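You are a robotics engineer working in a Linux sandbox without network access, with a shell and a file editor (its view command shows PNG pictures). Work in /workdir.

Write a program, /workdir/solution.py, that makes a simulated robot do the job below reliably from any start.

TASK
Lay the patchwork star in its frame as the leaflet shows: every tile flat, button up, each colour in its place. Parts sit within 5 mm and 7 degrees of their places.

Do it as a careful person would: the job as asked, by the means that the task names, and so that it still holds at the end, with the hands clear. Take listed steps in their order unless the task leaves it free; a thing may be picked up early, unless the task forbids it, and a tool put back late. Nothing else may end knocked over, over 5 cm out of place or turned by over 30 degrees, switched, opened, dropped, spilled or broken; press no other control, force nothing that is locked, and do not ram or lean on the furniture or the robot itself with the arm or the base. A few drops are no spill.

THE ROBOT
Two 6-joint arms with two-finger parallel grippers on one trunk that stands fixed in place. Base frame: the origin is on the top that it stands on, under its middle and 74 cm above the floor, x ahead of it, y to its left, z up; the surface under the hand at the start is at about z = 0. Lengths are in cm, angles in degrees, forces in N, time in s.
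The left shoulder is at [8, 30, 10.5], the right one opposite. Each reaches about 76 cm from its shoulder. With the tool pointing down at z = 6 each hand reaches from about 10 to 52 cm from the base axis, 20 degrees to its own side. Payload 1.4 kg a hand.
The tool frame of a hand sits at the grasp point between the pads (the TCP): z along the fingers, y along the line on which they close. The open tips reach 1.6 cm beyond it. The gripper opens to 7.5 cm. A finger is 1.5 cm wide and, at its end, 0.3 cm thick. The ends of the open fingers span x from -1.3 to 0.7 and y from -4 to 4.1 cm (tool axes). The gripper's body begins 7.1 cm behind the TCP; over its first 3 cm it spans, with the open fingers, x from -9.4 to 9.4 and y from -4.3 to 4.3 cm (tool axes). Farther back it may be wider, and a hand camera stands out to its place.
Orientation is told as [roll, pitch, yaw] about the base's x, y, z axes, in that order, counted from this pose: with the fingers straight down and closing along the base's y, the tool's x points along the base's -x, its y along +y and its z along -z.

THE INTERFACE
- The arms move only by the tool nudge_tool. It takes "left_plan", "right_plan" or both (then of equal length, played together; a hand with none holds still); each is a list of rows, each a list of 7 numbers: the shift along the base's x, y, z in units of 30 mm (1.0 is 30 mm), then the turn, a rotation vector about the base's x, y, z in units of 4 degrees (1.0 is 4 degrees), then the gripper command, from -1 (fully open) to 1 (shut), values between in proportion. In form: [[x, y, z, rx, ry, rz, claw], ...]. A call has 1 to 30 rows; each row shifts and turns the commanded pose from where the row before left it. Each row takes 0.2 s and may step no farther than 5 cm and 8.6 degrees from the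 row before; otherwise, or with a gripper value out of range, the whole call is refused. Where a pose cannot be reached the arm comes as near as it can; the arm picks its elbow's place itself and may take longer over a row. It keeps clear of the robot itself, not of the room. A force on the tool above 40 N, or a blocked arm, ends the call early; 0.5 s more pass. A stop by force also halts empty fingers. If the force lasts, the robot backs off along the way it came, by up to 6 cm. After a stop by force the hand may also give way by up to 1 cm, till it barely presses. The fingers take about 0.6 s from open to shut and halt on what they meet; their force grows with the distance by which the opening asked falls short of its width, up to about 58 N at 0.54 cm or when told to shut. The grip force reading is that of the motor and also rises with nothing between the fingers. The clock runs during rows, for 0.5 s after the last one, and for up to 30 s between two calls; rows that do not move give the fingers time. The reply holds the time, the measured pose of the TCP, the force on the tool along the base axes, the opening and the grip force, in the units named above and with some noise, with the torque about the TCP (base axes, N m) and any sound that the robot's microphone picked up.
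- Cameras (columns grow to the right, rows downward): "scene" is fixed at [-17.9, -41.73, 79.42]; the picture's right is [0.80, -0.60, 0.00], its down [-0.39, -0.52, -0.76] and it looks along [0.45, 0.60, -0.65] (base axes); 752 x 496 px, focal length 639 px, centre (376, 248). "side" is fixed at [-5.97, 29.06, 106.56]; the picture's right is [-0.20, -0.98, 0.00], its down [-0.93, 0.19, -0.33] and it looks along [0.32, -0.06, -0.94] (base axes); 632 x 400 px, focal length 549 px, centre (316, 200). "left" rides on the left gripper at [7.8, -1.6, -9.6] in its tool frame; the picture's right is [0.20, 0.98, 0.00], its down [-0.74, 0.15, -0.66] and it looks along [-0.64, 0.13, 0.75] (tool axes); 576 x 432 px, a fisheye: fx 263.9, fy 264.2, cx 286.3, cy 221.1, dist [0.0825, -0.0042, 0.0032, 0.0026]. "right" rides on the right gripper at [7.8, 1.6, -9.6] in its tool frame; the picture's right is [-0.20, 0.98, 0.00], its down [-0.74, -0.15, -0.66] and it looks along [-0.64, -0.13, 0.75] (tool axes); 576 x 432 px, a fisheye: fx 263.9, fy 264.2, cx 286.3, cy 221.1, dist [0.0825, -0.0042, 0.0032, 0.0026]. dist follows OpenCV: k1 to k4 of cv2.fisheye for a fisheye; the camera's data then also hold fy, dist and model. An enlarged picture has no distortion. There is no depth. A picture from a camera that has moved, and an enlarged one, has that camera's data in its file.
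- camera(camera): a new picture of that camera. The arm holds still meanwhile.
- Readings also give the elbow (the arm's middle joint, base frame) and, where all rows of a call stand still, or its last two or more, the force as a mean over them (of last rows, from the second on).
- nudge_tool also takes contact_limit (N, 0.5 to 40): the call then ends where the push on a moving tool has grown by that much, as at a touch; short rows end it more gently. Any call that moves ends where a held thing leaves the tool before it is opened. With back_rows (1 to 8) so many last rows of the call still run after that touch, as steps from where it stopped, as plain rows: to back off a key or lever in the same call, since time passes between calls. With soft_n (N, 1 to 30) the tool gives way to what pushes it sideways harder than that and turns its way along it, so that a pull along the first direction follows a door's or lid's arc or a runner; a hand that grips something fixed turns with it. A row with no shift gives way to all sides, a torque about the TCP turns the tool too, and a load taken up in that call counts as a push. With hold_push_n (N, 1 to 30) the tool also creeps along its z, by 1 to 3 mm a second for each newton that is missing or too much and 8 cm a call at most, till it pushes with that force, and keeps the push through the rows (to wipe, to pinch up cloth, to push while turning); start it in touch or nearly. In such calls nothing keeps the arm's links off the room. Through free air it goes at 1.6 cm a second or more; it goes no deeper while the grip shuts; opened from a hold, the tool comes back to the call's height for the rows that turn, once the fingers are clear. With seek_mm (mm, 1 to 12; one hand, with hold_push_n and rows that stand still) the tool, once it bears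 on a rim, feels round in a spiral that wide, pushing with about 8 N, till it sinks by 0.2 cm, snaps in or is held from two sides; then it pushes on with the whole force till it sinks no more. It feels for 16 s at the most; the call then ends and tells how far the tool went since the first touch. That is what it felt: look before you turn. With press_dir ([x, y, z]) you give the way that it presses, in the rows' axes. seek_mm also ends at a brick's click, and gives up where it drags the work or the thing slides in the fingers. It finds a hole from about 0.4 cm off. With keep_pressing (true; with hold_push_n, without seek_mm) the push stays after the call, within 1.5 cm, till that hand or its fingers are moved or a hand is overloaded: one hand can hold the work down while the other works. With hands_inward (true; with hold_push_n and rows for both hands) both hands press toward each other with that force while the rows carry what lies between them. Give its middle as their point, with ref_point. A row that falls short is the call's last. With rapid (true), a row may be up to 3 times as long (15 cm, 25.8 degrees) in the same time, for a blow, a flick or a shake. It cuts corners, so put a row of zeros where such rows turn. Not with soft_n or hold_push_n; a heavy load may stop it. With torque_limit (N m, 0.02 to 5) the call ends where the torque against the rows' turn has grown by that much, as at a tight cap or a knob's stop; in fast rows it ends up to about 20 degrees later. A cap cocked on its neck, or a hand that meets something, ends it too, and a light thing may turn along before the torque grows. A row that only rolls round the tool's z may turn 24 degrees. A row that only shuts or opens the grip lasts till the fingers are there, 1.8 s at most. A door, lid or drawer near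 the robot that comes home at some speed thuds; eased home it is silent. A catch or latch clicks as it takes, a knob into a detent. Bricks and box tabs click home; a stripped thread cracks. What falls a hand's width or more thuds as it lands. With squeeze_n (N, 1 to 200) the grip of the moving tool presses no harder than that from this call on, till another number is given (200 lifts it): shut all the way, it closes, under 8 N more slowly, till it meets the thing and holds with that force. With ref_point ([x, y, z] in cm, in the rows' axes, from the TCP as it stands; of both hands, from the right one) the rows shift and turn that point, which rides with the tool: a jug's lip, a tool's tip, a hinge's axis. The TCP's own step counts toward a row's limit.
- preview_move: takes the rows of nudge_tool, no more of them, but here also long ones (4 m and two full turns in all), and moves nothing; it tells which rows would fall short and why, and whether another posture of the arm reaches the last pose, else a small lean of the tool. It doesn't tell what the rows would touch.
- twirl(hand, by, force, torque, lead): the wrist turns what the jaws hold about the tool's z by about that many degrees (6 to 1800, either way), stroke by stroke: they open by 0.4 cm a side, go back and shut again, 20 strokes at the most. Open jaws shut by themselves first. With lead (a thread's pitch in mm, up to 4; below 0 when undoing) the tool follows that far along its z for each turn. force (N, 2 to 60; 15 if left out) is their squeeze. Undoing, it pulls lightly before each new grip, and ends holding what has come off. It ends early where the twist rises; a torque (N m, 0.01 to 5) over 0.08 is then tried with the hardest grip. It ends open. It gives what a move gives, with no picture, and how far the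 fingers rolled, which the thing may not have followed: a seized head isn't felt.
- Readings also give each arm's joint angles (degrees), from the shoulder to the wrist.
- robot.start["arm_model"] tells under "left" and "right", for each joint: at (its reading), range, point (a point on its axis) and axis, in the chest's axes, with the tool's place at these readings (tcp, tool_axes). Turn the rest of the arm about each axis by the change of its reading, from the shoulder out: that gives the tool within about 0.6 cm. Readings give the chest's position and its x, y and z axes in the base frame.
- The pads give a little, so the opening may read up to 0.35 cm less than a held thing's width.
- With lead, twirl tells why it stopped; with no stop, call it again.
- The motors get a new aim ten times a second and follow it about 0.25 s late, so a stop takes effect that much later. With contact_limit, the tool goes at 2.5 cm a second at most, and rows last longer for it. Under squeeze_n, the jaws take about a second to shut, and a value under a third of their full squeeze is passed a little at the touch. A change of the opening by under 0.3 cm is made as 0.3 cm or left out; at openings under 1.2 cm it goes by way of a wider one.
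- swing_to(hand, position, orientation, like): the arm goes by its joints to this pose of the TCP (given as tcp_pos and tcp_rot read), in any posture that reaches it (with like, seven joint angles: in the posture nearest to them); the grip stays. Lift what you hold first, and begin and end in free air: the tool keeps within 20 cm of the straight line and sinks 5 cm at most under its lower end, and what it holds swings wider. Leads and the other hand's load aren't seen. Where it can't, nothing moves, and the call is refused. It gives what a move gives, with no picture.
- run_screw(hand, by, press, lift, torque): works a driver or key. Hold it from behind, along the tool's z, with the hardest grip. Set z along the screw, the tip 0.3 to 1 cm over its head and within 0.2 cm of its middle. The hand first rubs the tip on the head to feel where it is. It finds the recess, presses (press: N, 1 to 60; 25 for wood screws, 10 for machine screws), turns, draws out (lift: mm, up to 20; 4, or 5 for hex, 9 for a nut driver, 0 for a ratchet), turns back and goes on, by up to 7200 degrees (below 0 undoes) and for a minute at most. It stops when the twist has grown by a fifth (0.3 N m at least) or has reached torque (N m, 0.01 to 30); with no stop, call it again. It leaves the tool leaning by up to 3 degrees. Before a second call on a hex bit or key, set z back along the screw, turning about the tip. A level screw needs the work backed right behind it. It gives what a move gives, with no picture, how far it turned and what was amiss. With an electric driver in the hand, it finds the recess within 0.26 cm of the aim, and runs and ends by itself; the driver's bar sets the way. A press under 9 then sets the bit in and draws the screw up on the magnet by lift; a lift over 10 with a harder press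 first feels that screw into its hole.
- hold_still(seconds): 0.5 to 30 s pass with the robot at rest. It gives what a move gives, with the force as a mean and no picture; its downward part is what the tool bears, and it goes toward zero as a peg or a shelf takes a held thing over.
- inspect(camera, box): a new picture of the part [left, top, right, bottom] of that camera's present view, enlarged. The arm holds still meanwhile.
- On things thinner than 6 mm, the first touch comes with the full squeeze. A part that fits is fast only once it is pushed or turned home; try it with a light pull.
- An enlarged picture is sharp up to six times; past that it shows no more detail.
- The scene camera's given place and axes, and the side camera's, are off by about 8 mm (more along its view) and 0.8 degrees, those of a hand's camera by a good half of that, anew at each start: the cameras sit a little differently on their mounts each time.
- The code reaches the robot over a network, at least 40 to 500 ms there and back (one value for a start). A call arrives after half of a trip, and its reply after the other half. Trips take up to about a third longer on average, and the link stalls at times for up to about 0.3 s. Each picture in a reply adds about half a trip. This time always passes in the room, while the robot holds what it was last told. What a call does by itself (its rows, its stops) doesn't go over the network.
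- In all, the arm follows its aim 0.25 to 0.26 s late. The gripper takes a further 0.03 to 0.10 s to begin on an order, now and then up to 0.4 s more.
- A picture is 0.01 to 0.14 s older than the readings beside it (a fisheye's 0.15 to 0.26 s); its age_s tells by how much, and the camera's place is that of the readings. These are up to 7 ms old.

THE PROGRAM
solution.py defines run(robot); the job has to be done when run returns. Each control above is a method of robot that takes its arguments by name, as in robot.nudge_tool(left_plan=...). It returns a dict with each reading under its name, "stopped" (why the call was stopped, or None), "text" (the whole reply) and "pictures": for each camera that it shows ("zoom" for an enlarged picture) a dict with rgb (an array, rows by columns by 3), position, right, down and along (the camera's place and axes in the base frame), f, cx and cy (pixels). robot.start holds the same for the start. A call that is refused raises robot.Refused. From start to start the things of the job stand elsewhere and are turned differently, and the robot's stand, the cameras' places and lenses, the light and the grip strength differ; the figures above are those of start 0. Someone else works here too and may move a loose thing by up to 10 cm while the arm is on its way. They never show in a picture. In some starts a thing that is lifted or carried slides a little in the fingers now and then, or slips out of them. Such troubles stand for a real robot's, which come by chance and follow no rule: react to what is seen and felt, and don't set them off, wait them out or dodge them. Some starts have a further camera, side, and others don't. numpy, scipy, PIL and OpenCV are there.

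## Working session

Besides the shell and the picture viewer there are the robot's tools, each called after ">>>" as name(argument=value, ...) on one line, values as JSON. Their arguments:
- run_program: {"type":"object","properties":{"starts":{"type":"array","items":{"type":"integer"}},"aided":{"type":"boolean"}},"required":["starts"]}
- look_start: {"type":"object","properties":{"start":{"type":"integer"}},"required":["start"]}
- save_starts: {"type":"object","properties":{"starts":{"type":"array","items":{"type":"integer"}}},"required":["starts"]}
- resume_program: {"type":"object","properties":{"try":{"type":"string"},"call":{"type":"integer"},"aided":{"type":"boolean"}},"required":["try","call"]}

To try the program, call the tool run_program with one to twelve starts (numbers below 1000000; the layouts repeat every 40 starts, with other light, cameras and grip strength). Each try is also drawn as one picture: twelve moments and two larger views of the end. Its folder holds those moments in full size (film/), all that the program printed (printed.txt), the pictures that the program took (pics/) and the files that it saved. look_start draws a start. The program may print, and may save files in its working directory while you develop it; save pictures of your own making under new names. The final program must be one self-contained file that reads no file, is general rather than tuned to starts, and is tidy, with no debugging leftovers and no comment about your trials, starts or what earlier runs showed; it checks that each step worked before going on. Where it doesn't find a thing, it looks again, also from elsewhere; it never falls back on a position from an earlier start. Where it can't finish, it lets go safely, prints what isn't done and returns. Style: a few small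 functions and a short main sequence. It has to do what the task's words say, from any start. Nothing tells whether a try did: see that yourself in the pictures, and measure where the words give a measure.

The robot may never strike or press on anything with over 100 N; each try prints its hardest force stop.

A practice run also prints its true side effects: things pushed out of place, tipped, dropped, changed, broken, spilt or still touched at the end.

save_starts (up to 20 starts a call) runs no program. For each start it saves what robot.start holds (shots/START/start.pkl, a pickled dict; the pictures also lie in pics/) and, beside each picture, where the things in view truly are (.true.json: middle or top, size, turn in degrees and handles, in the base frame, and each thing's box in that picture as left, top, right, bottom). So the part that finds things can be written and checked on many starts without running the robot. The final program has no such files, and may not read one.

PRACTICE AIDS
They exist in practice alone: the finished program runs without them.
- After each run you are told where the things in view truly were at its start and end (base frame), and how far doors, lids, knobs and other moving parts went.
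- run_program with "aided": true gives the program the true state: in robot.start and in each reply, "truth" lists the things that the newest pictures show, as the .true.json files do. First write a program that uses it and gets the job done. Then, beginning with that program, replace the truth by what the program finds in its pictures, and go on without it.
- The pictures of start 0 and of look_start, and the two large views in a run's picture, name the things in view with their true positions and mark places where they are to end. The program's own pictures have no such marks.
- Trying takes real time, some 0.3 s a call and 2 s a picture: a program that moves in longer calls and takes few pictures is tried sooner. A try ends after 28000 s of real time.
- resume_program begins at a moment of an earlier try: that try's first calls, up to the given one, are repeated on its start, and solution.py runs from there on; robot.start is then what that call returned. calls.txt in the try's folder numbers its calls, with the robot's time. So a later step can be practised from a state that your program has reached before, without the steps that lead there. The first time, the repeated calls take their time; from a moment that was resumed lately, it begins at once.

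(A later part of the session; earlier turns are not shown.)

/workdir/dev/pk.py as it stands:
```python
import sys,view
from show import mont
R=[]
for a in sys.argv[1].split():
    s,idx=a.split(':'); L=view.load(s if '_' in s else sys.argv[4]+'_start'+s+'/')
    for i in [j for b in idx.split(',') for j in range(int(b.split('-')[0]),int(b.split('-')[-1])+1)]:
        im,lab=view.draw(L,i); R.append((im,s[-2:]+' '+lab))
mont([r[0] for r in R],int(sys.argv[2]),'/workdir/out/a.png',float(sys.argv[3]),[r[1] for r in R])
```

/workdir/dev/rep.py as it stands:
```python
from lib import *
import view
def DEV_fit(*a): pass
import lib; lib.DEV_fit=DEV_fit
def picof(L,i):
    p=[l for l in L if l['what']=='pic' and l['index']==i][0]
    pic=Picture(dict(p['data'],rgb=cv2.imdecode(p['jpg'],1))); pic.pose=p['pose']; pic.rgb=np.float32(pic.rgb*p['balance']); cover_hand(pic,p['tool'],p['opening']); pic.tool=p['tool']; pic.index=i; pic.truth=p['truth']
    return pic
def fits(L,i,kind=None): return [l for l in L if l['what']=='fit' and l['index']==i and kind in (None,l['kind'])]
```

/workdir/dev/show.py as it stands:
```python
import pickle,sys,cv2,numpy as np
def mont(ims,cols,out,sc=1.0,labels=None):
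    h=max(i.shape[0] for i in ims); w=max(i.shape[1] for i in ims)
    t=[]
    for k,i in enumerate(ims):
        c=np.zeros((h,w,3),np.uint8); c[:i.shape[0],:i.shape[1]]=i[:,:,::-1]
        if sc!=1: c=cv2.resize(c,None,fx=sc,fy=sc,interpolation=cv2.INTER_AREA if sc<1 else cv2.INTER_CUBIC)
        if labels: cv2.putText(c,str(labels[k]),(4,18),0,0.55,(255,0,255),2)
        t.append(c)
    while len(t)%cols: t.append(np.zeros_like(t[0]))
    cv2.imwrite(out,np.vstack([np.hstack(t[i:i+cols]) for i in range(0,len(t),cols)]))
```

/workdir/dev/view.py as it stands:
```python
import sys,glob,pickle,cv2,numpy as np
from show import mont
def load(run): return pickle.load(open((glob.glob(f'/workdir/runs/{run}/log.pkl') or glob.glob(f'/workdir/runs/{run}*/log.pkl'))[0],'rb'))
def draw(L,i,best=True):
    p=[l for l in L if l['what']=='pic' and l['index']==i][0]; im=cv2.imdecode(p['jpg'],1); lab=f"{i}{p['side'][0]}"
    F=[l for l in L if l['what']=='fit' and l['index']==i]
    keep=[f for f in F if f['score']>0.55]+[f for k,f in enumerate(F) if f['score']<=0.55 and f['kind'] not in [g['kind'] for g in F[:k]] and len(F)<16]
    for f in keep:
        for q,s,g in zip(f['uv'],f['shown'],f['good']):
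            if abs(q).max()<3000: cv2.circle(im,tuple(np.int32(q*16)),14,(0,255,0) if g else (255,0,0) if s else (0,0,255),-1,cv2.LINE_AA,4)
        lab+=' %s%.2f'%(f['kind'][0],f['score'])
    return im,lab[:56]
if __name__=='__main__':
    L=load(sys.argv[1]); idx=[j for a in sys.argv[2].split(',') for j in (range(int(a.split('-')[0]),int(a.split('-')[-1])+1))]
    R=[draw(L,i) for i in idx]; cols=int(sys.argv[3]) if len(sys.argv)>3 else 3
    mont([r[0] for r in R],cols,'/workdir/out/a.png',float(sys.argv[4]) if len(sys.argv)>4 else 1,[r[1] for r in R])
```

View /workdir/out/a.png

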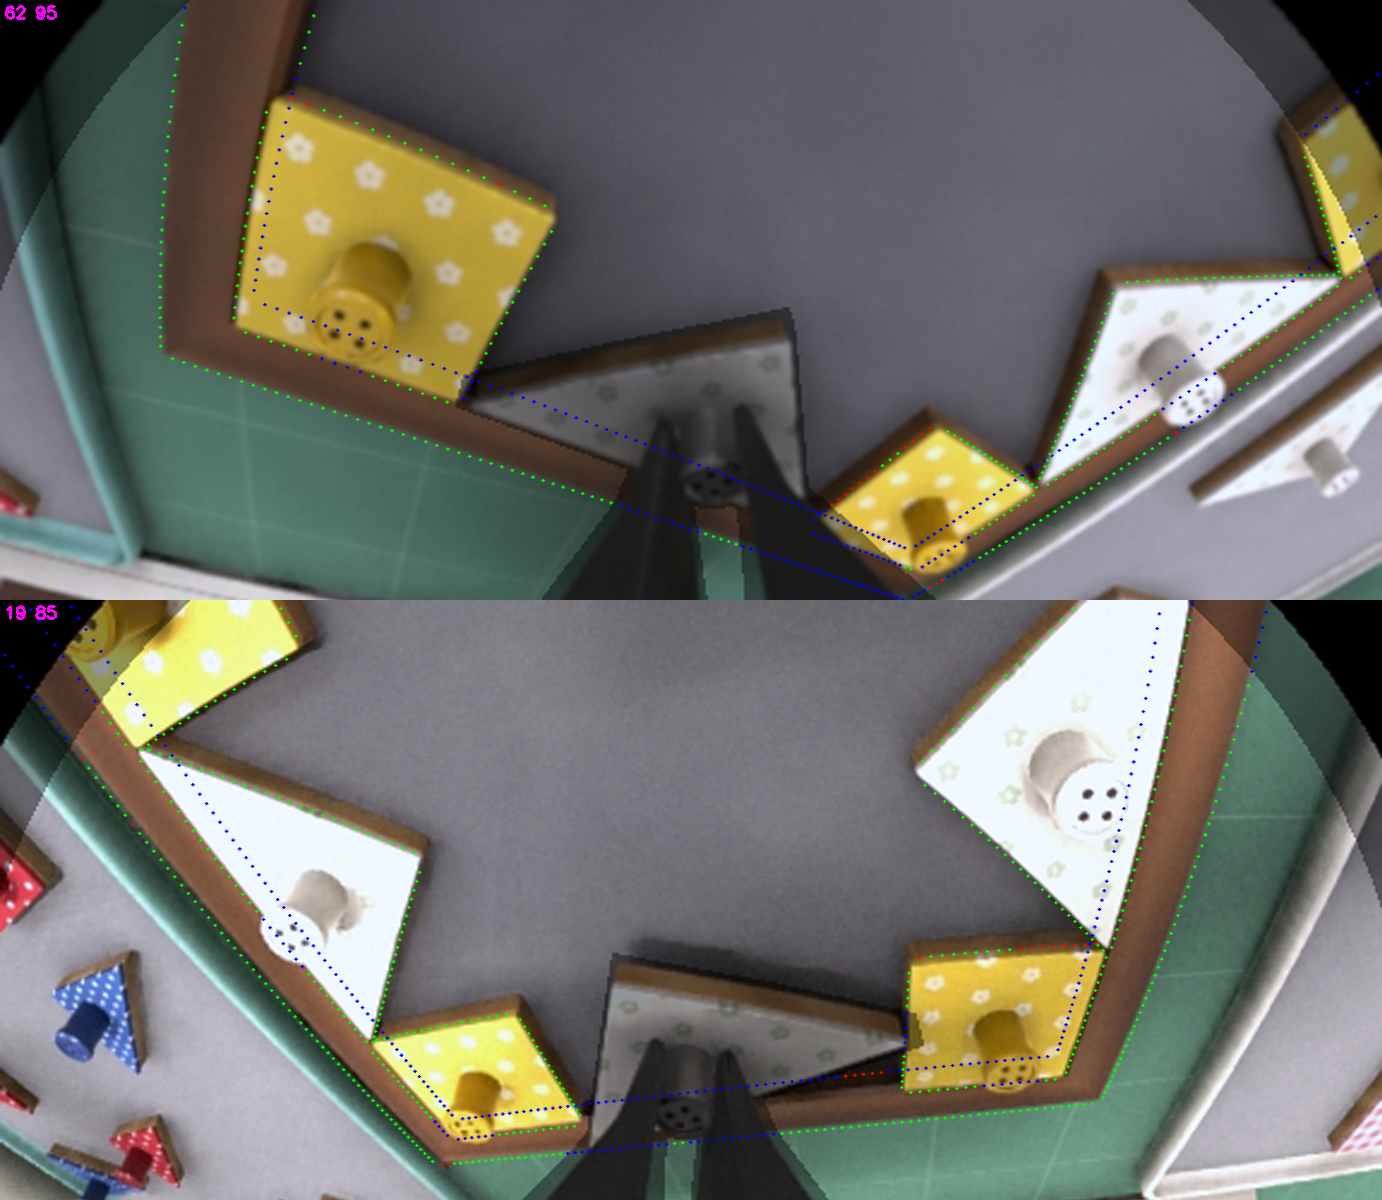

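```bash
cd /workdir/dev; grep -E "seat|laid|TROUBLE|plan" ../runs/016_start26/log.txt | tail -42 | cut -c1-190; ls ../runs/016_start26/ ../runs/016_start26/film
```

```text
[273 p76 t444] plan left 0.22 tried 1 lean 0 [32.38 33.65  0.52 87.19] [-22.27  -0.07 -35.57]
[299 p83 t484] seat ('white', 1) [-0.06 -0.18 -0.27  0.53 -1.05  0.69] 0.18 True
[302 p85 t487] seat ('white', 1) [-0.27 -0.12 -0.07 -0.92 -0.35  0.28] 0.12 True
[305 p87 t489] seat ('white', 1) [-0.15 -0.12 -0.01 -1.17 -0.57  0.67] 0.12 True
[309 p88 t495] laid y0:-0.09 y2:-0.04 y1:-0.03 y3:0.05 w0:-0.05 w3:-0.01 w1:-0.10
[310 p88 t495] plan left 0.80 tried 1 lean 0 [ 11.23  46.67   0.38 179.56] [-20.84  -0.18 -75.02]
[336 p95 t541] seat ('white', 2) [-0.11  0.04 -0.19 -0.18 -0.23  0.04] -0.04 True
[340 p96 t547] laid y0:0.05 y2:-0.02 y1:-0.03 y3:0.05 w0:-0.00 w3:0.01 w1:-0.02 w2:-0.04
[341 p96 t547] plan left 0.22 tried 1 lean 0 [  26.01   -5.33    0.53 -174.94] [ -9.59  -0.56 -36.25]
[369 p103 t591] seat ('red', 3) [ 0.05  0.07 -0.2  -0.03 -0.04 -0.09] -0.05 True
[373 p104 t597] laid y0:-0.02 y2:-0.02 y1:-0.03 y3:-0.01 w0:-0.02 w3:-0.01 w1:-0.02 w2:-0.00 r3:-0.05
[376 p104 t603] plan right 1.94 tried 1 lean 16 [47.21 -8.06  0.46 87.63] [-17.12  -9.7  -44.73]
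[387 p106 t623] TROUBLE the fingers do not get to the red tile
[394 p107 t637] plan right 1.86 tried 1 lean 16 [46.44 -7.31  0.44 89.59] [-18.73 -10.38 -44.21]
[420 p114 t678] seat ('red', 2) [ 0.07 -0.1  -0.15 -0.41 -0.31  0.87] 0.12 True
[423 p116 t680] seat ('red', 2) [-0.01 -0.08 -0.11 -0.84 -0.25  0.53] 0.07 True
[427 p117 t686] laid y0:-0.02 y2:-0.03 y1:-0.04 y3:-0.02 w0:0.02 w3:-0.01 w1:-0.02 w2:-0.05 r3:-0.05 r2:-0.04
[428 p117 t686] plan right 0.94 tried 1 lean 8 [ 37.77 -15.14   0.45   3.62] [-24.94  -2.26 -20.19]
[462 p126 t737] seat ('red', 1) [-0.32  0.16  0.48 -0.63 -1.71 -0.03] -0.28 False
[480 p133 t759] seat ('red', 1) [-0.2  -0.02  0.3  -0.56 -0.64 -0.81] -0.06 True
[484 p134 t765] laid y0:0.09 y2:-0.12 y1:-0.07 y3:-0.06 w0:0.02 w3:-0.05 w1:-0.04 w2:-0.11 r3:0.21 r2:-0.13 r1:-0.03
[489 p135 t774] plan right 0.43 tried 1 lean 0 [ 30.83 -20.98   0.47 -92.14] [-21.31   0.58  -5.84]
[518 p137 t829] plan left 0.21 tried 1 lean 0 [14.2   8.08  0.12 -0.21] [-23.53  -0.24  20.6 ]
[544 p144 t869] seat ('red', 0) [-0.08  0.1   0.01 -0.15 -0.4  -0.4 ] -0.13 True
[548 p145 t875] laid y0:-0.03 y2:-0.03 y1:-0.11 y3:-0.06 w0:-0.07 w3:0.04 w1:-0.08 w2:-0.09 r3:0.21 r2:-0.13 r1:-0.01 r0:-0.15
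[551 p145 t881] plan right 1.02 tried 1 lean 8 [ 46.78 -13.06   0.29 179.04] [-10.33  -5.54 -37.21]
[575 p152 t921] seat ('blue', 2) [-0.   -0.12 -0.13 -0.13 -0.05  0.24] -0.05 True
[579 p153 t927] laid y0:-0.03 y2:-0.09 y1:-0.12 y3:-0.04 w0:0.05 w3:0.04 w1:-0.05 w2:-0.07 r3:0.21 r2:-0.08 r1:-0.08 r0:-0.15 b2:-0.05
[583 p153 t936] plan left 0.61 tried 1 lean 8 [30.51 -7.33  0.38 -1.87] [-13.82   0.49   9.22]
[612 p161 t980] seat ('blue', 3) [-0.17 -0.1  -0.12  0.21  0.42 -0.33] 0.12 True
[615 p163 t983] seat ('blue', 3) [ 0.17 -0.13 -0.11  0.24  0.49 -0.01] -0.21 True
[619 p164 t990] laid y0:-0.02 y2:-0.00 y1:-0.12 y3:-0.01 w0:-0.02 w3:-0.01 w1:-0.05 w2:-0.01 r3:0.21 r2:-0.10 r1:-0.04 r0:-0.15 b2:-0.05 b3:-0.21
[620 p164 t990] plan left 1.36 tried 1 lean 0 [ 23.45 -13.62   0.3  -87.23] [  -5.67    0.43 -103.98]
[645 p172 t1030] seat ('blue', 0) [ 0.09 -0.1  -0.03 -0.21  0.03  0.16] -0.12 True
[649 p173 t1036] laid y0:-0.02 y2:-0.00 y1:-0.08 y3:-0.02 w0:-0.03 w3:0.01 w1:-0.05 w2:-0.01 r3:0.21 r2:-0.14 r1:-0.04 r0:-0.11 b2:-0.05 b3:-0.21 b0:-0.12
[652 p173 t1042] plan right 2.32 tried 1 lean 16 [ 40.18 -22.1    0.31  94.2 ] [-34.45  -5.62 -23.38]
[680 p180 t1086] seat ('blue', 1) [ 0.09 -0.13  0.01 -0.59  0.4   0.09] -0.14 True
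[684 p181 t1093] laid y0:0.07 y2:-0.08 y1:-0.03 y3:0.03 w0:0.04 w3:0.06 w1:-0.07 w2:-0.02 r3:0.11 r2:-0.04 r1:-0.06 r0:-0.12 b2:-0.10 b3:-0.21 b0:-0.12 b1:-0.14
[688 p181 t1103] plan left 0.09 tried 1 lean 0 [42.7  40.09  0.47 92.37] [-12.66   0.4   29.23]
[716 p188 t1148] seat ('pink', 0) [0.06 0.13 0.1  0.86 2.15 0.29] -0.00 True
[720 p189 t1155] laid y0:-0.02 y2:-0.04 y1:-0.05 y3:-0.00 w0:-0.04 w3:0.00 w1:-0.05 w2:-0.03 r3:0.01 r2:-0.04 r1:-0.06 r0:-0.15 b2:-0.05 b3:-0.21 b0:-0.12 b1:-0.11 p0:-0.00
[723 p190 t1158] laid y0:-0.03 y2:-0.05 y1:-0.03 y3:-0.04 w0:-0.04 w3:-0.01 w1:-0.04 w2:-0.03 r3:-0.01 r2:-0.02 r1:-0.13 r0:-0.15 b2:-0.05 b3:-0.21 b0:-0.12 b1:-0.11 p0:-0.00
../runs/016_start26/:
calls.txt
film
film.png
log.pkl
log.txt
pics
printed.txt
solution.py

../runs/016_start26/film:
00_0s.png
01_48s.png
02_93s.png
03_139s.png
04_200s.png
05_282s.png
06_357s.png
07_503s.png
08_691s.png
09_855s.png
10_1000s.png
11_1164s.png
```

View /workdir/runs/016_start26/film.png

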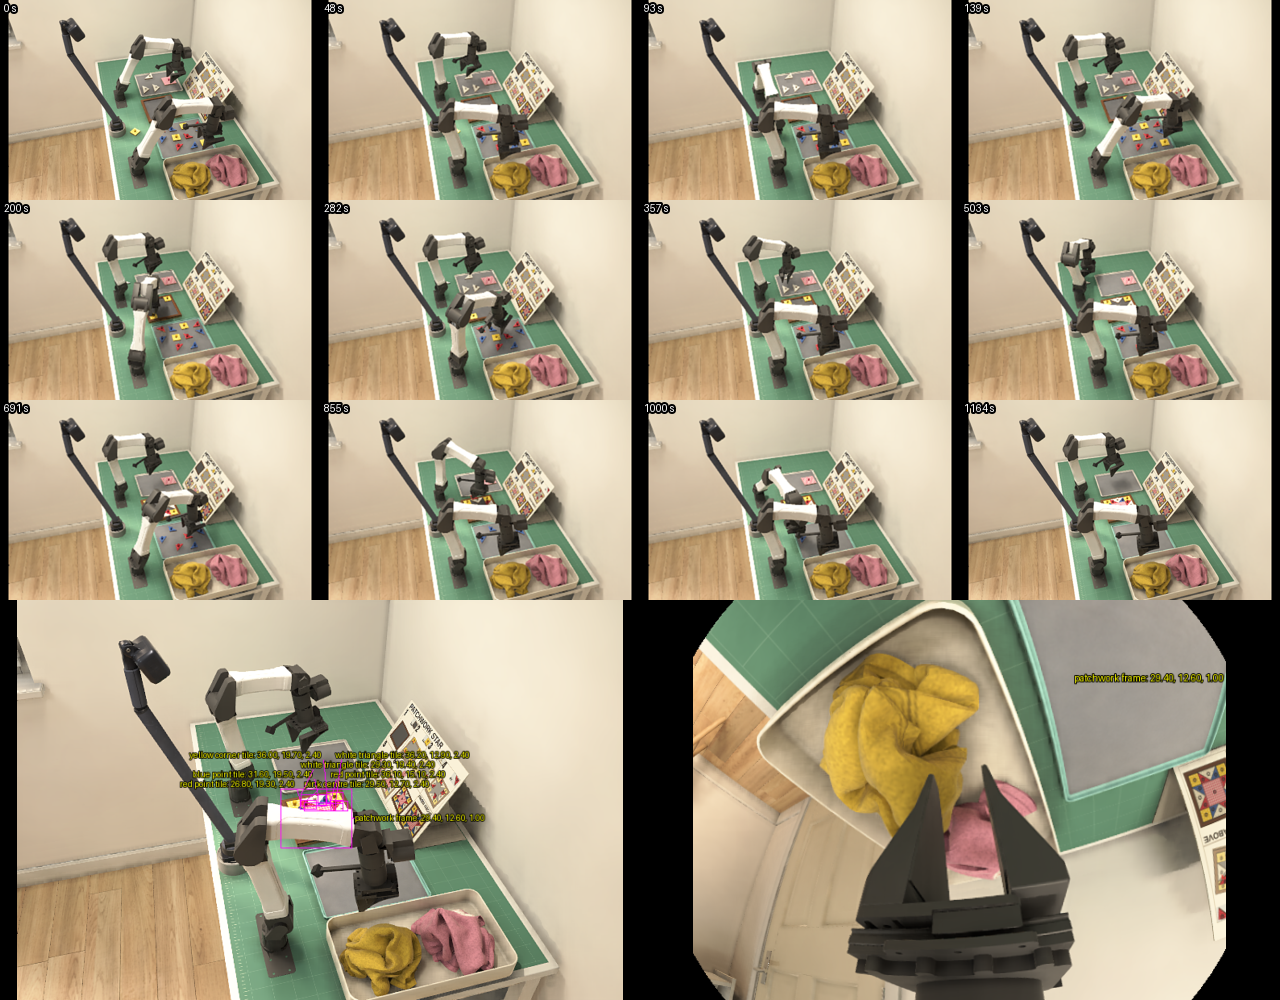

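```bash
cd /workdir/dev; grep -E "p1(2[0-9]|3[0-4]) " ../runs/016_start26/log.txt | cut -c1-150; python - <<'E'
import view,numpy as np
L=view.load('016_start26/')
for i in (120,125,126,132,134,190):
    p=[l for l in L if l['what']=='pic' and l['index']==i][0]
    print(i,[(t['centre'],t.get('foot_top_z'),t['size'],{k:v for k,v in t.items() if k not in('centre','foot_top_z','size','name','box')}) for t in p['truth'] if t['name'].startswith('red') and abs(t['centre'][0]-22.8)<1.5])
E
cat trk.py; timeout 100 python trk.py 016_start26 452-484 | cut -c1-200; timeout 250 python pk.py "26:125,126,132,133,134,190" 3 0.95 016
```

```text
[445 p120 t716] held [ 0.05  0.01 -2.81  0.28  7.83 -1.05] 0.48
[446 p121 t716] still 0.83
[446 p121 t716] frame right [29.28 12.98  0.25 -0.    0.    4.41] 0.88 tilt [-0.77 -0.11]
[450 p122 t722] still 0.53
[451 p123 t722] held [ 0.06  0.   -2.82  0.35  7.69 -1.04] 0.54
[451 p123 t722] frame right [29.32 13.01  0.37  0.   -0.    4.27] 0.87 tilt [-0.57  0.28]
[460 p124 t737] held [-0.21  0.07 -2.54  0.24  6.89 -1.26] 0.58
[461 p125 t737] still 0.57
[462 p126 t737] held [-0.22  0.07 -2.53  0.25  6.77 -1.33] 0.46
[462 p126 t737] frame right [29.31 13.04  0.33 -0.   -0.    4.2 ] 0.86 tilt [-0.31  0.33]
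[462 p126 t737] seat ('red', 1) [-0.32  0.16  0.48 -0.63 -1.71 -0.03] -0.28 False
[466 p127 t743] held [ 0.02  0.   -2.77  0.1   7.75 -1.16] 0.46
[467 p128 t743] still 0.77
[467 p128 t743] frame right [29.63 12.85  0.35 -0.    0.    3.94] 0.91 tilt [-0.67  0.13]
[471 p129 t748] still 0.53
[472 p130 t748] held [ 0.05 -0.   -2.81  0.07  7.83 -1.2 ] 0.53
[472 p130 t748] frame right [29.55 12.89  0.36  0.   -0.    3.98] 0.86 tilt [-0.63  0.24]
[478 p131 t759] held [-0.24  0.08 -2.49 -0.15  7.   -1.42] 0.55
[479 p132 t759] still 0.44
[480 p133 t759] held [-0.12  0.03 -2.61 -0.34  7.91 -1.93] 0.47
[480 p133 t759] frame right [29.25 13.05  0.34  0.   -0.    4.25] 0.86 tilt [-0.51  0.35]
[480 p133 t759] seat ('red', 1) [-0.2  -0.02  0.3  -0.56 -0.64 -0.81] -0.06 True
[484 p134 t765] frame right [29.36 12.98  0.38 -0.    0.    4.24] 0.89 tilt [-0.59  0.19]
[484 p134 t765] laid y0:0.09 y2:-0.12 y1:-0.07 y3:-0.06 w0:0.02 w3:-0.05 w1:-0.04 w2:-0.11 r3:0.21 r2:-0.13 r1:-0.03
120 []
125 [([22.7, 9.9, 2.7], [1.5, 4.0], [4.4, 4.4, 2.4], {'yaw': 92.0, 'tilt': 1})]
126 [([22.7, 9.9, 2.7], [1.5, 4.0], [4.4, 4.4, 2.4], {'yaw': 92.0, 'tilt': 1})]
132 [([22.8, 9.9, 2.6], [1.4, 3.9], [4.4, 4.4, 2.4], {'yaw': 92.0, 'tilt': 1})]
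134 [([22.8, 10.0, 2.4], [1.2, 3.6], [4.4, 4.4, 2.4], {'yaw': 92.0, 'tilt': 0})]
190 [([22.8, 9.9, 2.6], [1.2, 4.1], [4.4, 4.4, 2.4], {'yaw': 92.0, 'tilt': 7})]
from rep import *
import sys
L=view.load(sys.argv[1]); a,b=map(int,sys.argv[2].split('-')); last=None
for l in L:
    if l['what']=='fit': 
        if l['kind']=='frame' and a<=cur<=b: print('      FRAME',to_vector(l['pose']),'%.2f'%l['score'])
        continue
    cur=l['call']
    if l['what']=='move':
        if a<=cur<=b: print(cur,'tool',l['tool'][:3,3],'dq',l['q']-last['q'],'cmd-q',l['cmd']-l['q'],'F',np.round(l['force']))
        last=l
    elif l['what']=='go' and a<=cur<=b: print('      err',l['err'])
    elif l['what']=='pic' and a<=cur<=b: print('      pic',l['index'])
452 tool [25.17  9.83  5.71] dq [-0.   -0.08  0.04 -0.28 -0.16 -0.02] cmd-q [ 0.26 -3.11  2.55 -2.04 -1.27 -0.06] F [ 6. 13.  2.]
453 tool [25.22  9.81  5.76] dq [ 0.02 -0.45  0.65 -0.57 -0.25 -0.05] cmd-q [ 0.29 -2.85  1.89 -1.46 -1.12 -0.01] F [5. 9. 1.]
454 tool [25.13  9.61  5.84] dq [ 0.01 -0.36  0.44  0.16  0.    0.11] cmd-q [ 0.33 -2.53  1.46  1.   -0.05 -0.12] F [ 6. 12.  2.]
      err [ 0.09  0.    0.08  0.29 -0.09  0.09]
455 tool [24.97  9.57  4.09] dq [ 0.18  0.41  3.29 -3.26 -0.03 -0.04] cmd-q [ 0.19  1.18  1.06 -1.3  -0.02 -0.08] F [-1. -4.  4.]
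456 tool [25.22  9.68  4.73] dq [-0.25 -0.05 -1.39  0.99  0.03  0.01] cmd-q [-0.13 -0.73  0.09  0.27 -0.05 -0.09] F [-3. -7. -4.]
      err [ 0.18  0.07  0.37  0.29 -0.09 -0.01]
457 tool [24.24  9.03  4.48] dq [ 0.91 -2.47  4.74 -2.17 -0.45 -0.99] cmd-q [ 0.29 -2.27  1.25 -1.61 -0.78 -0.72] F [ 6. 11.  1.]
458 tool [24.13  9.11  4.39] dq [-0.01  0.26 -0.24  0.14  0.49  0.02] cmd-q [ 0.01  1.31 -0.86  0.82  0.91  0.12] F [-5. -9. -2.]
      err [-0.04 -0.03  0.03  0.07  0.17 -0.07]
459 tool [23.65  8.95  4.54] dq [ 0.72 -2.03  3.01 -2.01 -0.64 -0.39] cmd-q [ 0.23 -2.02  1.28 -1.02 -0.71 -1.01] F [ 6. 11.  1.]
      err [ 0.19  0.16  0.28  0.76 -0.75  0.2 ]
      pic 124
      pic 125
      pic 126
      FRAME [29.33 13.04  0.35 -0.07 -0.25  4.2 ] 0.86
463 tool [23.71  9.19  9.53] dq [  0.03   0.04 -11.42  10.85   0.07   0.03] cmd-q [-0.05 -2.75  0.4   0.35 -0.07  0.05] F [ 0. -1. -5.]
      err [ 0.06  0.24  0.39  0.52 -0.15  0.07]
465 tool [24.72 10.37  8.68] dq [-0.55  6.69 -9.31  4.28 -0.08  0.27] cmd-q [-0.52 -2.76  3.   -2.43 -0.1   0.85] F [ 5. 11.  3.]
      pic 127
      pic 128
      FRAME [29.57 12.85  0.32 -0.02  0.42  3.93] 0.91
468 tool [25.32  9.73  7.63] dq [-1.32 -2.1   5.97 -4.25  0.96  0.98] cmd-q [-0.43 -2.67  2.26 -1.92  1.08  1.15] F [ 6. 14.  4.]
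      err [-0.03  0.21  0.34  0.51 -0.19 -0.07]
469 tool [25.34  9.68  5.96] dq [ 0.01  0.    3.81 -3.55 -0.15  0.01] cmd-q [-0.48 -2.8   2.44 -2.17  0.14  1.21] F [ 4. 12.  2.]
470 tool [25.33  9.71  5.96] dq [ 0.01 -0.04  0.07 -0.11  0.05 -0.01] cmd-q [-0.54 -2.79  2.37 -2.15  1.18  0.35] F [ 4. 11.  1.]
      err [-0.02  0.19  0.27  0.31 -0.21 -0.07]
      pic 129
      pic 130
      FRAME [29.55 12.9   0.37  0.08 -0.09  3.99] 0.86
473 tool [25.28  9.63  5.78] dq [ 0.05 -0.62  1.45 -1.09 -0.04  0.23] cmd-q [-0.2  -2.5   1.35 -1.34  0.16  1.06] F [ 6. 13.  2.]
      err [ 0.02  0.12  0.04  0.37 -0.33  0.11]
474 tool [25.26  9.66  4.28] dq [-0.    0.67  2.27 -2.54  0.1  -0.07] cmd-q [-0.54  0.93  1.94 -1.7   1.17  0.18] F [-1.  0.  3.]
475 tool [25.28  9.46  4.32] dq [-0.11 -0.38  0.56 -0.09 -0.05  0.02] cmd-q [-0.43 -2.58  1.38 -0.43  0.11  0.16] F [ 6. 13.  1.]
      err [ 0.02 -0.05 -0.02 -0.06 -0.07 -0.05]
476 tool [24.51  9.06  4.4 ] dq [ 0.68 -2.13  3.4  -1.53 -0.06 -0.59] cmd-q [ 0.35 -2.52  1.55 -1.58  0.08 -0.94] F [ 5. 11.  1.]
      err [ 0.12  0.01  0.06  0.16 -0.16  0.04]
477 tool [23.77  8.97  4.43] dq [ 0.78 -1.7   2.74 -1.7   0.04 -0.63] cmd-q [ 0.22 -2.33  1.62 -1.17 -0.03 -0.96] F [ 7. 11.  2.]
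      err [ 0.09  0.27  0.19  0.78 -0.31  0.21]
      pic 131
      pic 132
      pic 133
      FRAME [29.26 13.06  0.36  0.05 -0.16  4.25] 0.86
481 tool [23.81  8.96  4.39] dq [-0.03  0.12 -0.11  0.08 -0.04  0.04] cmd-q [-0.06 -0.82  0.73 -0.6   0.06  0.1 ] F [-0. -2. -1.]
482 tool [23.83  8.96  4.39] dq [-0.02  0.02 -0.03  0.02  0.    0.02] cmd-q [-0.04 -0.84  0.76 -0.62  0.06  0.08] F [-0. -2. -1.]
483 tool [23.84  8.86  9.02] dq [ -0.04  -0.25 -10.13  10.46  -0.04   0.05] cmd-q [-0.05 -2.44 -0.5   0.59  0.06  0.09] F [ 0.  2. -3.]
      err [ 0.01 -0.1   0.03 -0.1  -0.01 -0.  ]
      pic 134
      FRAME [29.34 12.96  0.36 -0.11  0.14  4.24] 0.89
```

View /workdir/out/a.png

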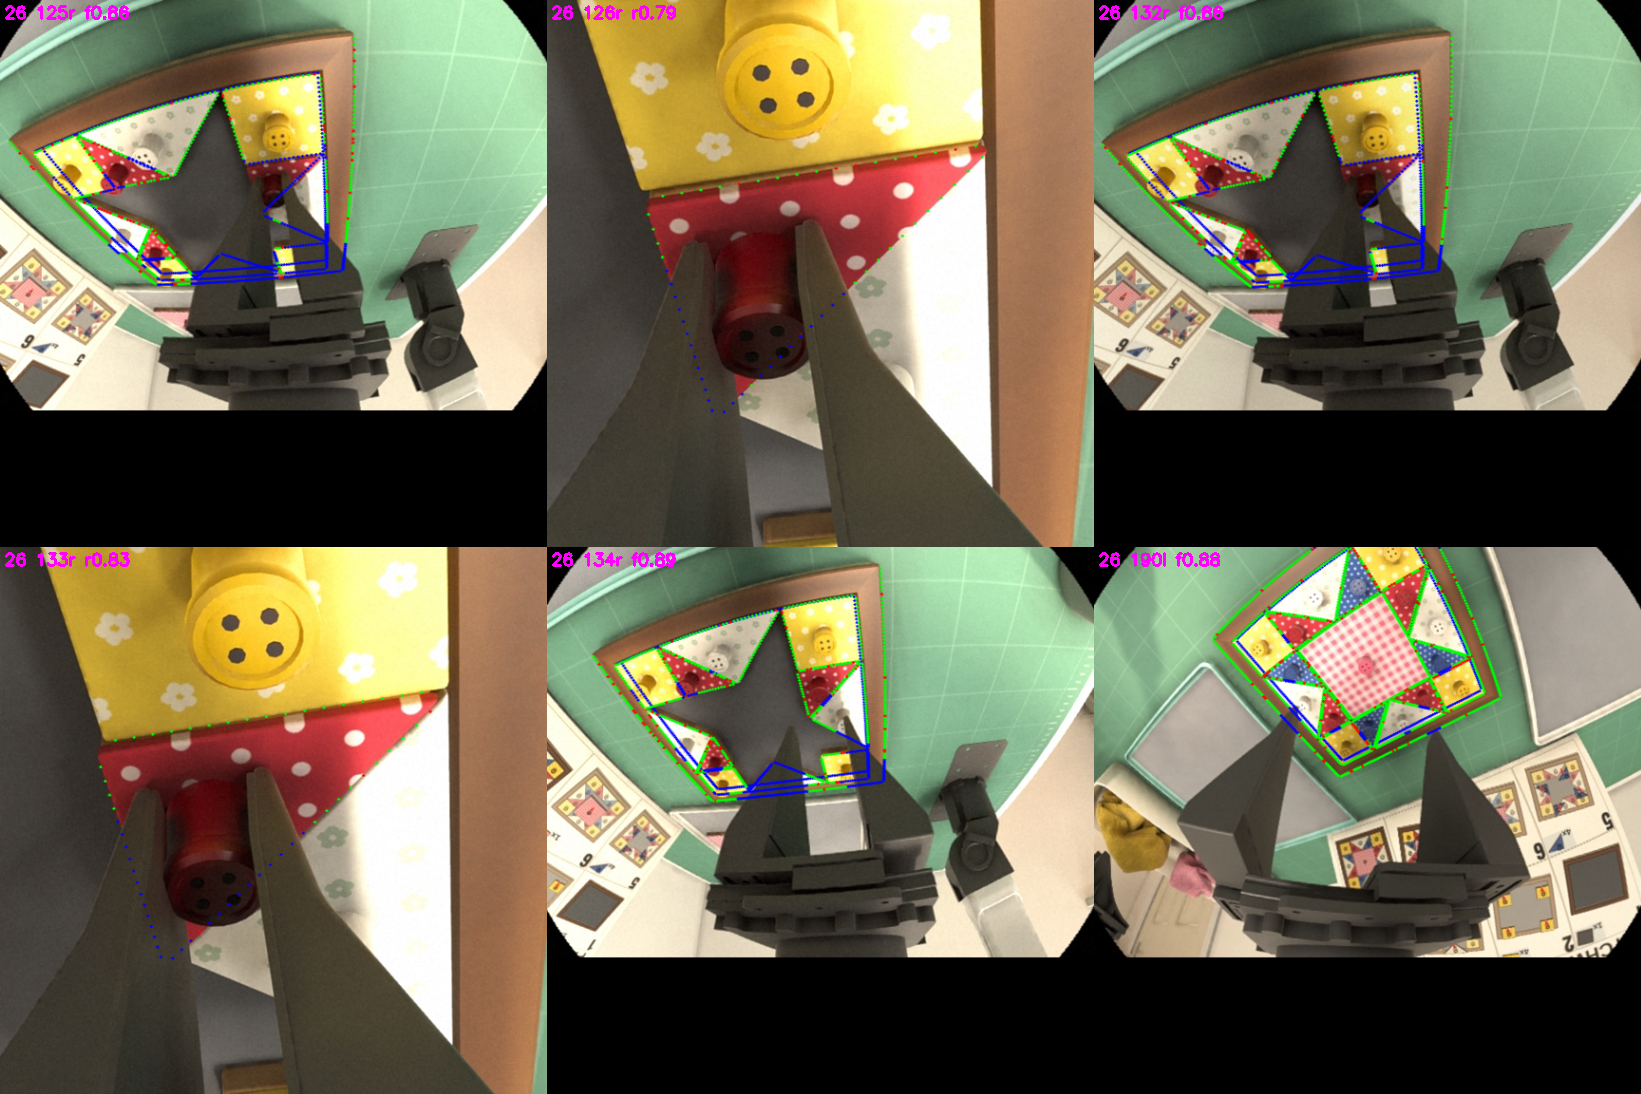

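```bash
cd /workdir/dev; cat > tl.py <<'E'
import view,numpy as np,glob,sys
for f in sorted(glob.glob(f'/workdir/runs/{sys.argv[1]}_start*/log.pkl')):
    run=f.split('/')[-2]; L=view.load(run+'/'); state={}
    for p in [l for l in L if l['what']=='pic' and l['truth']]:
        F=[t for t in p['truth'] if t['name'].startswith('patch')]
        if not F: continue
        c=np.array(F[0]['centre'][:2])
        for t in p['truth']:
            xy=np.array(t['centre'][:2])
            if t is F[0] or np.linalg.norm(xy-c)>11 or t['foot_top_z'][0]>2.2: continue
            if np.linalg.norm(xy-p['tool'][:2,3])<2.5 and p['opening']<2: continue
            key=(t['name'][:4],*np.round((xy-c)/3)); v=(t.get('tilt',0),t['foot_top_z'])
            if (v[0]>=2 or v[1][0]>1.3) != state.get(key,False):
                state[key]=not state.get(key,False); print(run,'p',p['index'],t['name'],t['centre'],v)
E
timeout 280 python tl.py 016; timeout 280 python tl.py 013; grep -E "p1(8[2-9]|90) " ../runs/016_start26/log.txt | cut -c1-120;  timeout 100 python trk.py 016_start26 704-721 | cut -c1-200
```

```text
016_start26 p 187 red point tile [22.8, 9.9, 2.6] (7, [1.2, 4.1])
016_start51 p 173 red point tile [40.1, -0.7, 2.5] (3, [1.2, 3.8])
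016_start51 p 175 red point tile [40.2, -0.7, 2.4] (0, [1.2, 3.6])
013_start11 p 119 red point tile [40.5, -0.6, 2.6] (7, [1.2, 4.1])
013_start11 p 163 red point tile [40.5, -0.7, 2.4] (0, [1.2, 3.6])
013_start34 p 184 blue point tile [39.8, -18.1, 2.8] (8, [1.1, 4.4])
013_start34 p 186 blue point tile [39.9, -18.3, 2.4] (0, [1.2, 3.6])
[691 p182 t1109] hover [42.94 40.37  0.33  0.83 -0.58 92.3 ] 0.95 off 0.37 False
[695 p183 t1114] pregrasp [42.91 40.36  0.32  0.67 -0.54 92.44] 0.81 bias 0.00
[703 p184 t1131] held [ 0.36  0.05 -2.69 -0.93 -2.42 44.33] 0.44
[704 p185 t1131] still 0.72
[704 p185 t1131] frame left [29.39 12.18  0.09 -0.   -0.    1.3 ] 0.88 tilt [0.76 0.82]
[707 p186 t1136] still 0.70
[707 p186 t1136] frame left [29.33 12.17  0.04 -0.    0.    1.32] 0.88 tilt [0.77 0.75]
[715 p187 t1148] held [ 0.32  0.02 -2.62 -0.61 -0.1  44.52] 0.71
[716 p188 t1148] still 0.85
[716 p188 t1148] frame left [29.37 12.24  0.02  0.   -0.    1.37] 0.80 tilt [0.5  0.71]
[716 p188 t1148] seat ('pink', 0) [0.06 0.13 0.1  0.86 2.15 0.29] -0.00 True
[720 p189 t1155] frame left [29.37 12.36  0.15  0.    0.    1.52] 0.85 tilt [0.61 0.35]
[720 p189 t1155] laid y0:-0.02 y2:-0.04 y1:-0.05 y3:-0.00 w0:-0.04 w3:0.00 w1:-0.05 w2:-0.03 r3:0.01 r2:-0.04 r1:-0.06 r
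[723 p190 t1158] frame left [29.39 12.36  0.11  0.    0.    1.42] 0.88 tilt [0.59 0.22]
[723 p190 t1158] laid y0:-0.03 y2:-0.05 y1:-0.03 y3:-0.04 w0:-0.04 w3:-0.01 w1:-0.04 w2:-0.03 r3:-0.01 r2:-0.02 r1:-0.13
      pic 185
      FRAME [29.41 12.11  0.1  -0.47 -0.09  1.3 ] 0.88
705 tool [29.22 12.3   6.89] dq [-1.79  3.63 -1.06 -0.35 -0.11 -0.91] cmd-q [-0.21  1.15 -1.37 -0.92 -1.33 -0.74] F [-7.  5. -3.]
      err [ 0.12  0.08 -0.09  0.14 -0.11 -0.02]
706 tool [29.26 12.16  5.61] dq [-0.1   0.87  1.83 -2.7  -0.1   0.1 ] cmd-q [-0.15  0.85  1.16 -0.99 -1.29  0.07] F [2. 0. 3.]
      err [ 0.16 -0.06 -0.07  0.07 -0.04 -0.02]
      pic 186
      FRAME [29.32 12.17  0.04  0.04  0.06  1.32] 0.88
708 tool [28.97 12.41  5.6 ] dq [ 0.03 -0.43  0.68  0.15  0.05 -0.03] cmd-q [-0.26 -1.51  0.74 -0.24 -0.28  0.19] F [ 8. -4.  1.]
709 tool [29.09 12.2   5.6 ] dq [-0.14  0.   -0.11 -0.4  -0.07  0.13] cmd-q [-0.17 -0.17 -1.45 -0.79 -1.31  0.06] F [-2.  4. -4.]
      err [ 0.05 -0.01 -0.03 -0.04 -0.18 -0.04]
710 tool [29.05 12.31  4.84] dq [ 0.11  0.23  1.48 -1.7   0.   -0.11] cmd-q [ 0.01  1.31  0.42 -0.53 -0.23  0.17] F [1. 0. 3.]
      err [ 0.01  0.1  -0.09 -0.04 -0.18 -0.04]
711 tool [29.49 12.63  4.98] dq [ 0.83  0.11 -0.52  0.28  0.1  -0.83] cmd-q [ 0.62  1.44 -1.63  1.2  -0.26 -1.03] F [-8.  4. -2.]
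      err [-0.04 -0.1   0.05 -0.1  -0.37 -0.05]
712 tool [29.06 12.46  4.53] dq [-2.5  -0.21  1.29 -1.14  3.83  3.04] cmd-q [-0.29 -1.44  0.9  -1.42  1.81  0.78] F [ 7. -4.  2.]
713 tool [29.06 12.48  4.49] dq [-0.09  0.07  0.01 -0.01  0.21 -0.01] cmd-q [-0.2   1.11 -0.25 -1.42  1.6  -0.08] F [-3.  4.  1.]
      err [-0.26 -0.03  0.05 -0.21  0.73  0.18]
714 tool [29.28 12.51  3.95] dq [-0.01  0.25  0.85 -1.56  0.56  0.01] cmd-q [-0.43  1.25  1.05 -1.27  1.03  0.15] F [1. 0. 5.]
      err [ 0.06  0.11  0.16 -0.05  0.04  0.14]
      pic 187
      pic 188
      FRAME [29.38 12.26  0.02  0.24 -0.13  1.37] 0.80
717 tool [29.26 12.54  4.  ] dq [ 0.07 -0.09  0.01  0.1  -0.1  -0.07] cmd-q [ 0.04 -0.12 -0.27 -0.11 -0.05  0.11] F [1. 0. 0.]
718 tool [29.26 12.55  4.01] dq [ 0.03 -0.02  0.    0.02 -0.    0.07] cmd-q [ 0.01 -0.1  -0.27 -0.13 -0.04  0.03] F [ 0.  0. -0.]
719 tool [29.51 12.45  8.84] dq [ 0.13 -1.99 -8.69 10.39 -0.03 -0.14] cmd-q [-0.03 -1.74 -0.52  0.55 -0.12  0.17] F [ 1.  0. -5.]
      err [ 0.25 -0.1   0.23 -0.2  -0.22 -0.  ]
      pic 189
      FRAME [29.32 12.38  0.15  0.13  0.35  1.53] 0.85
```

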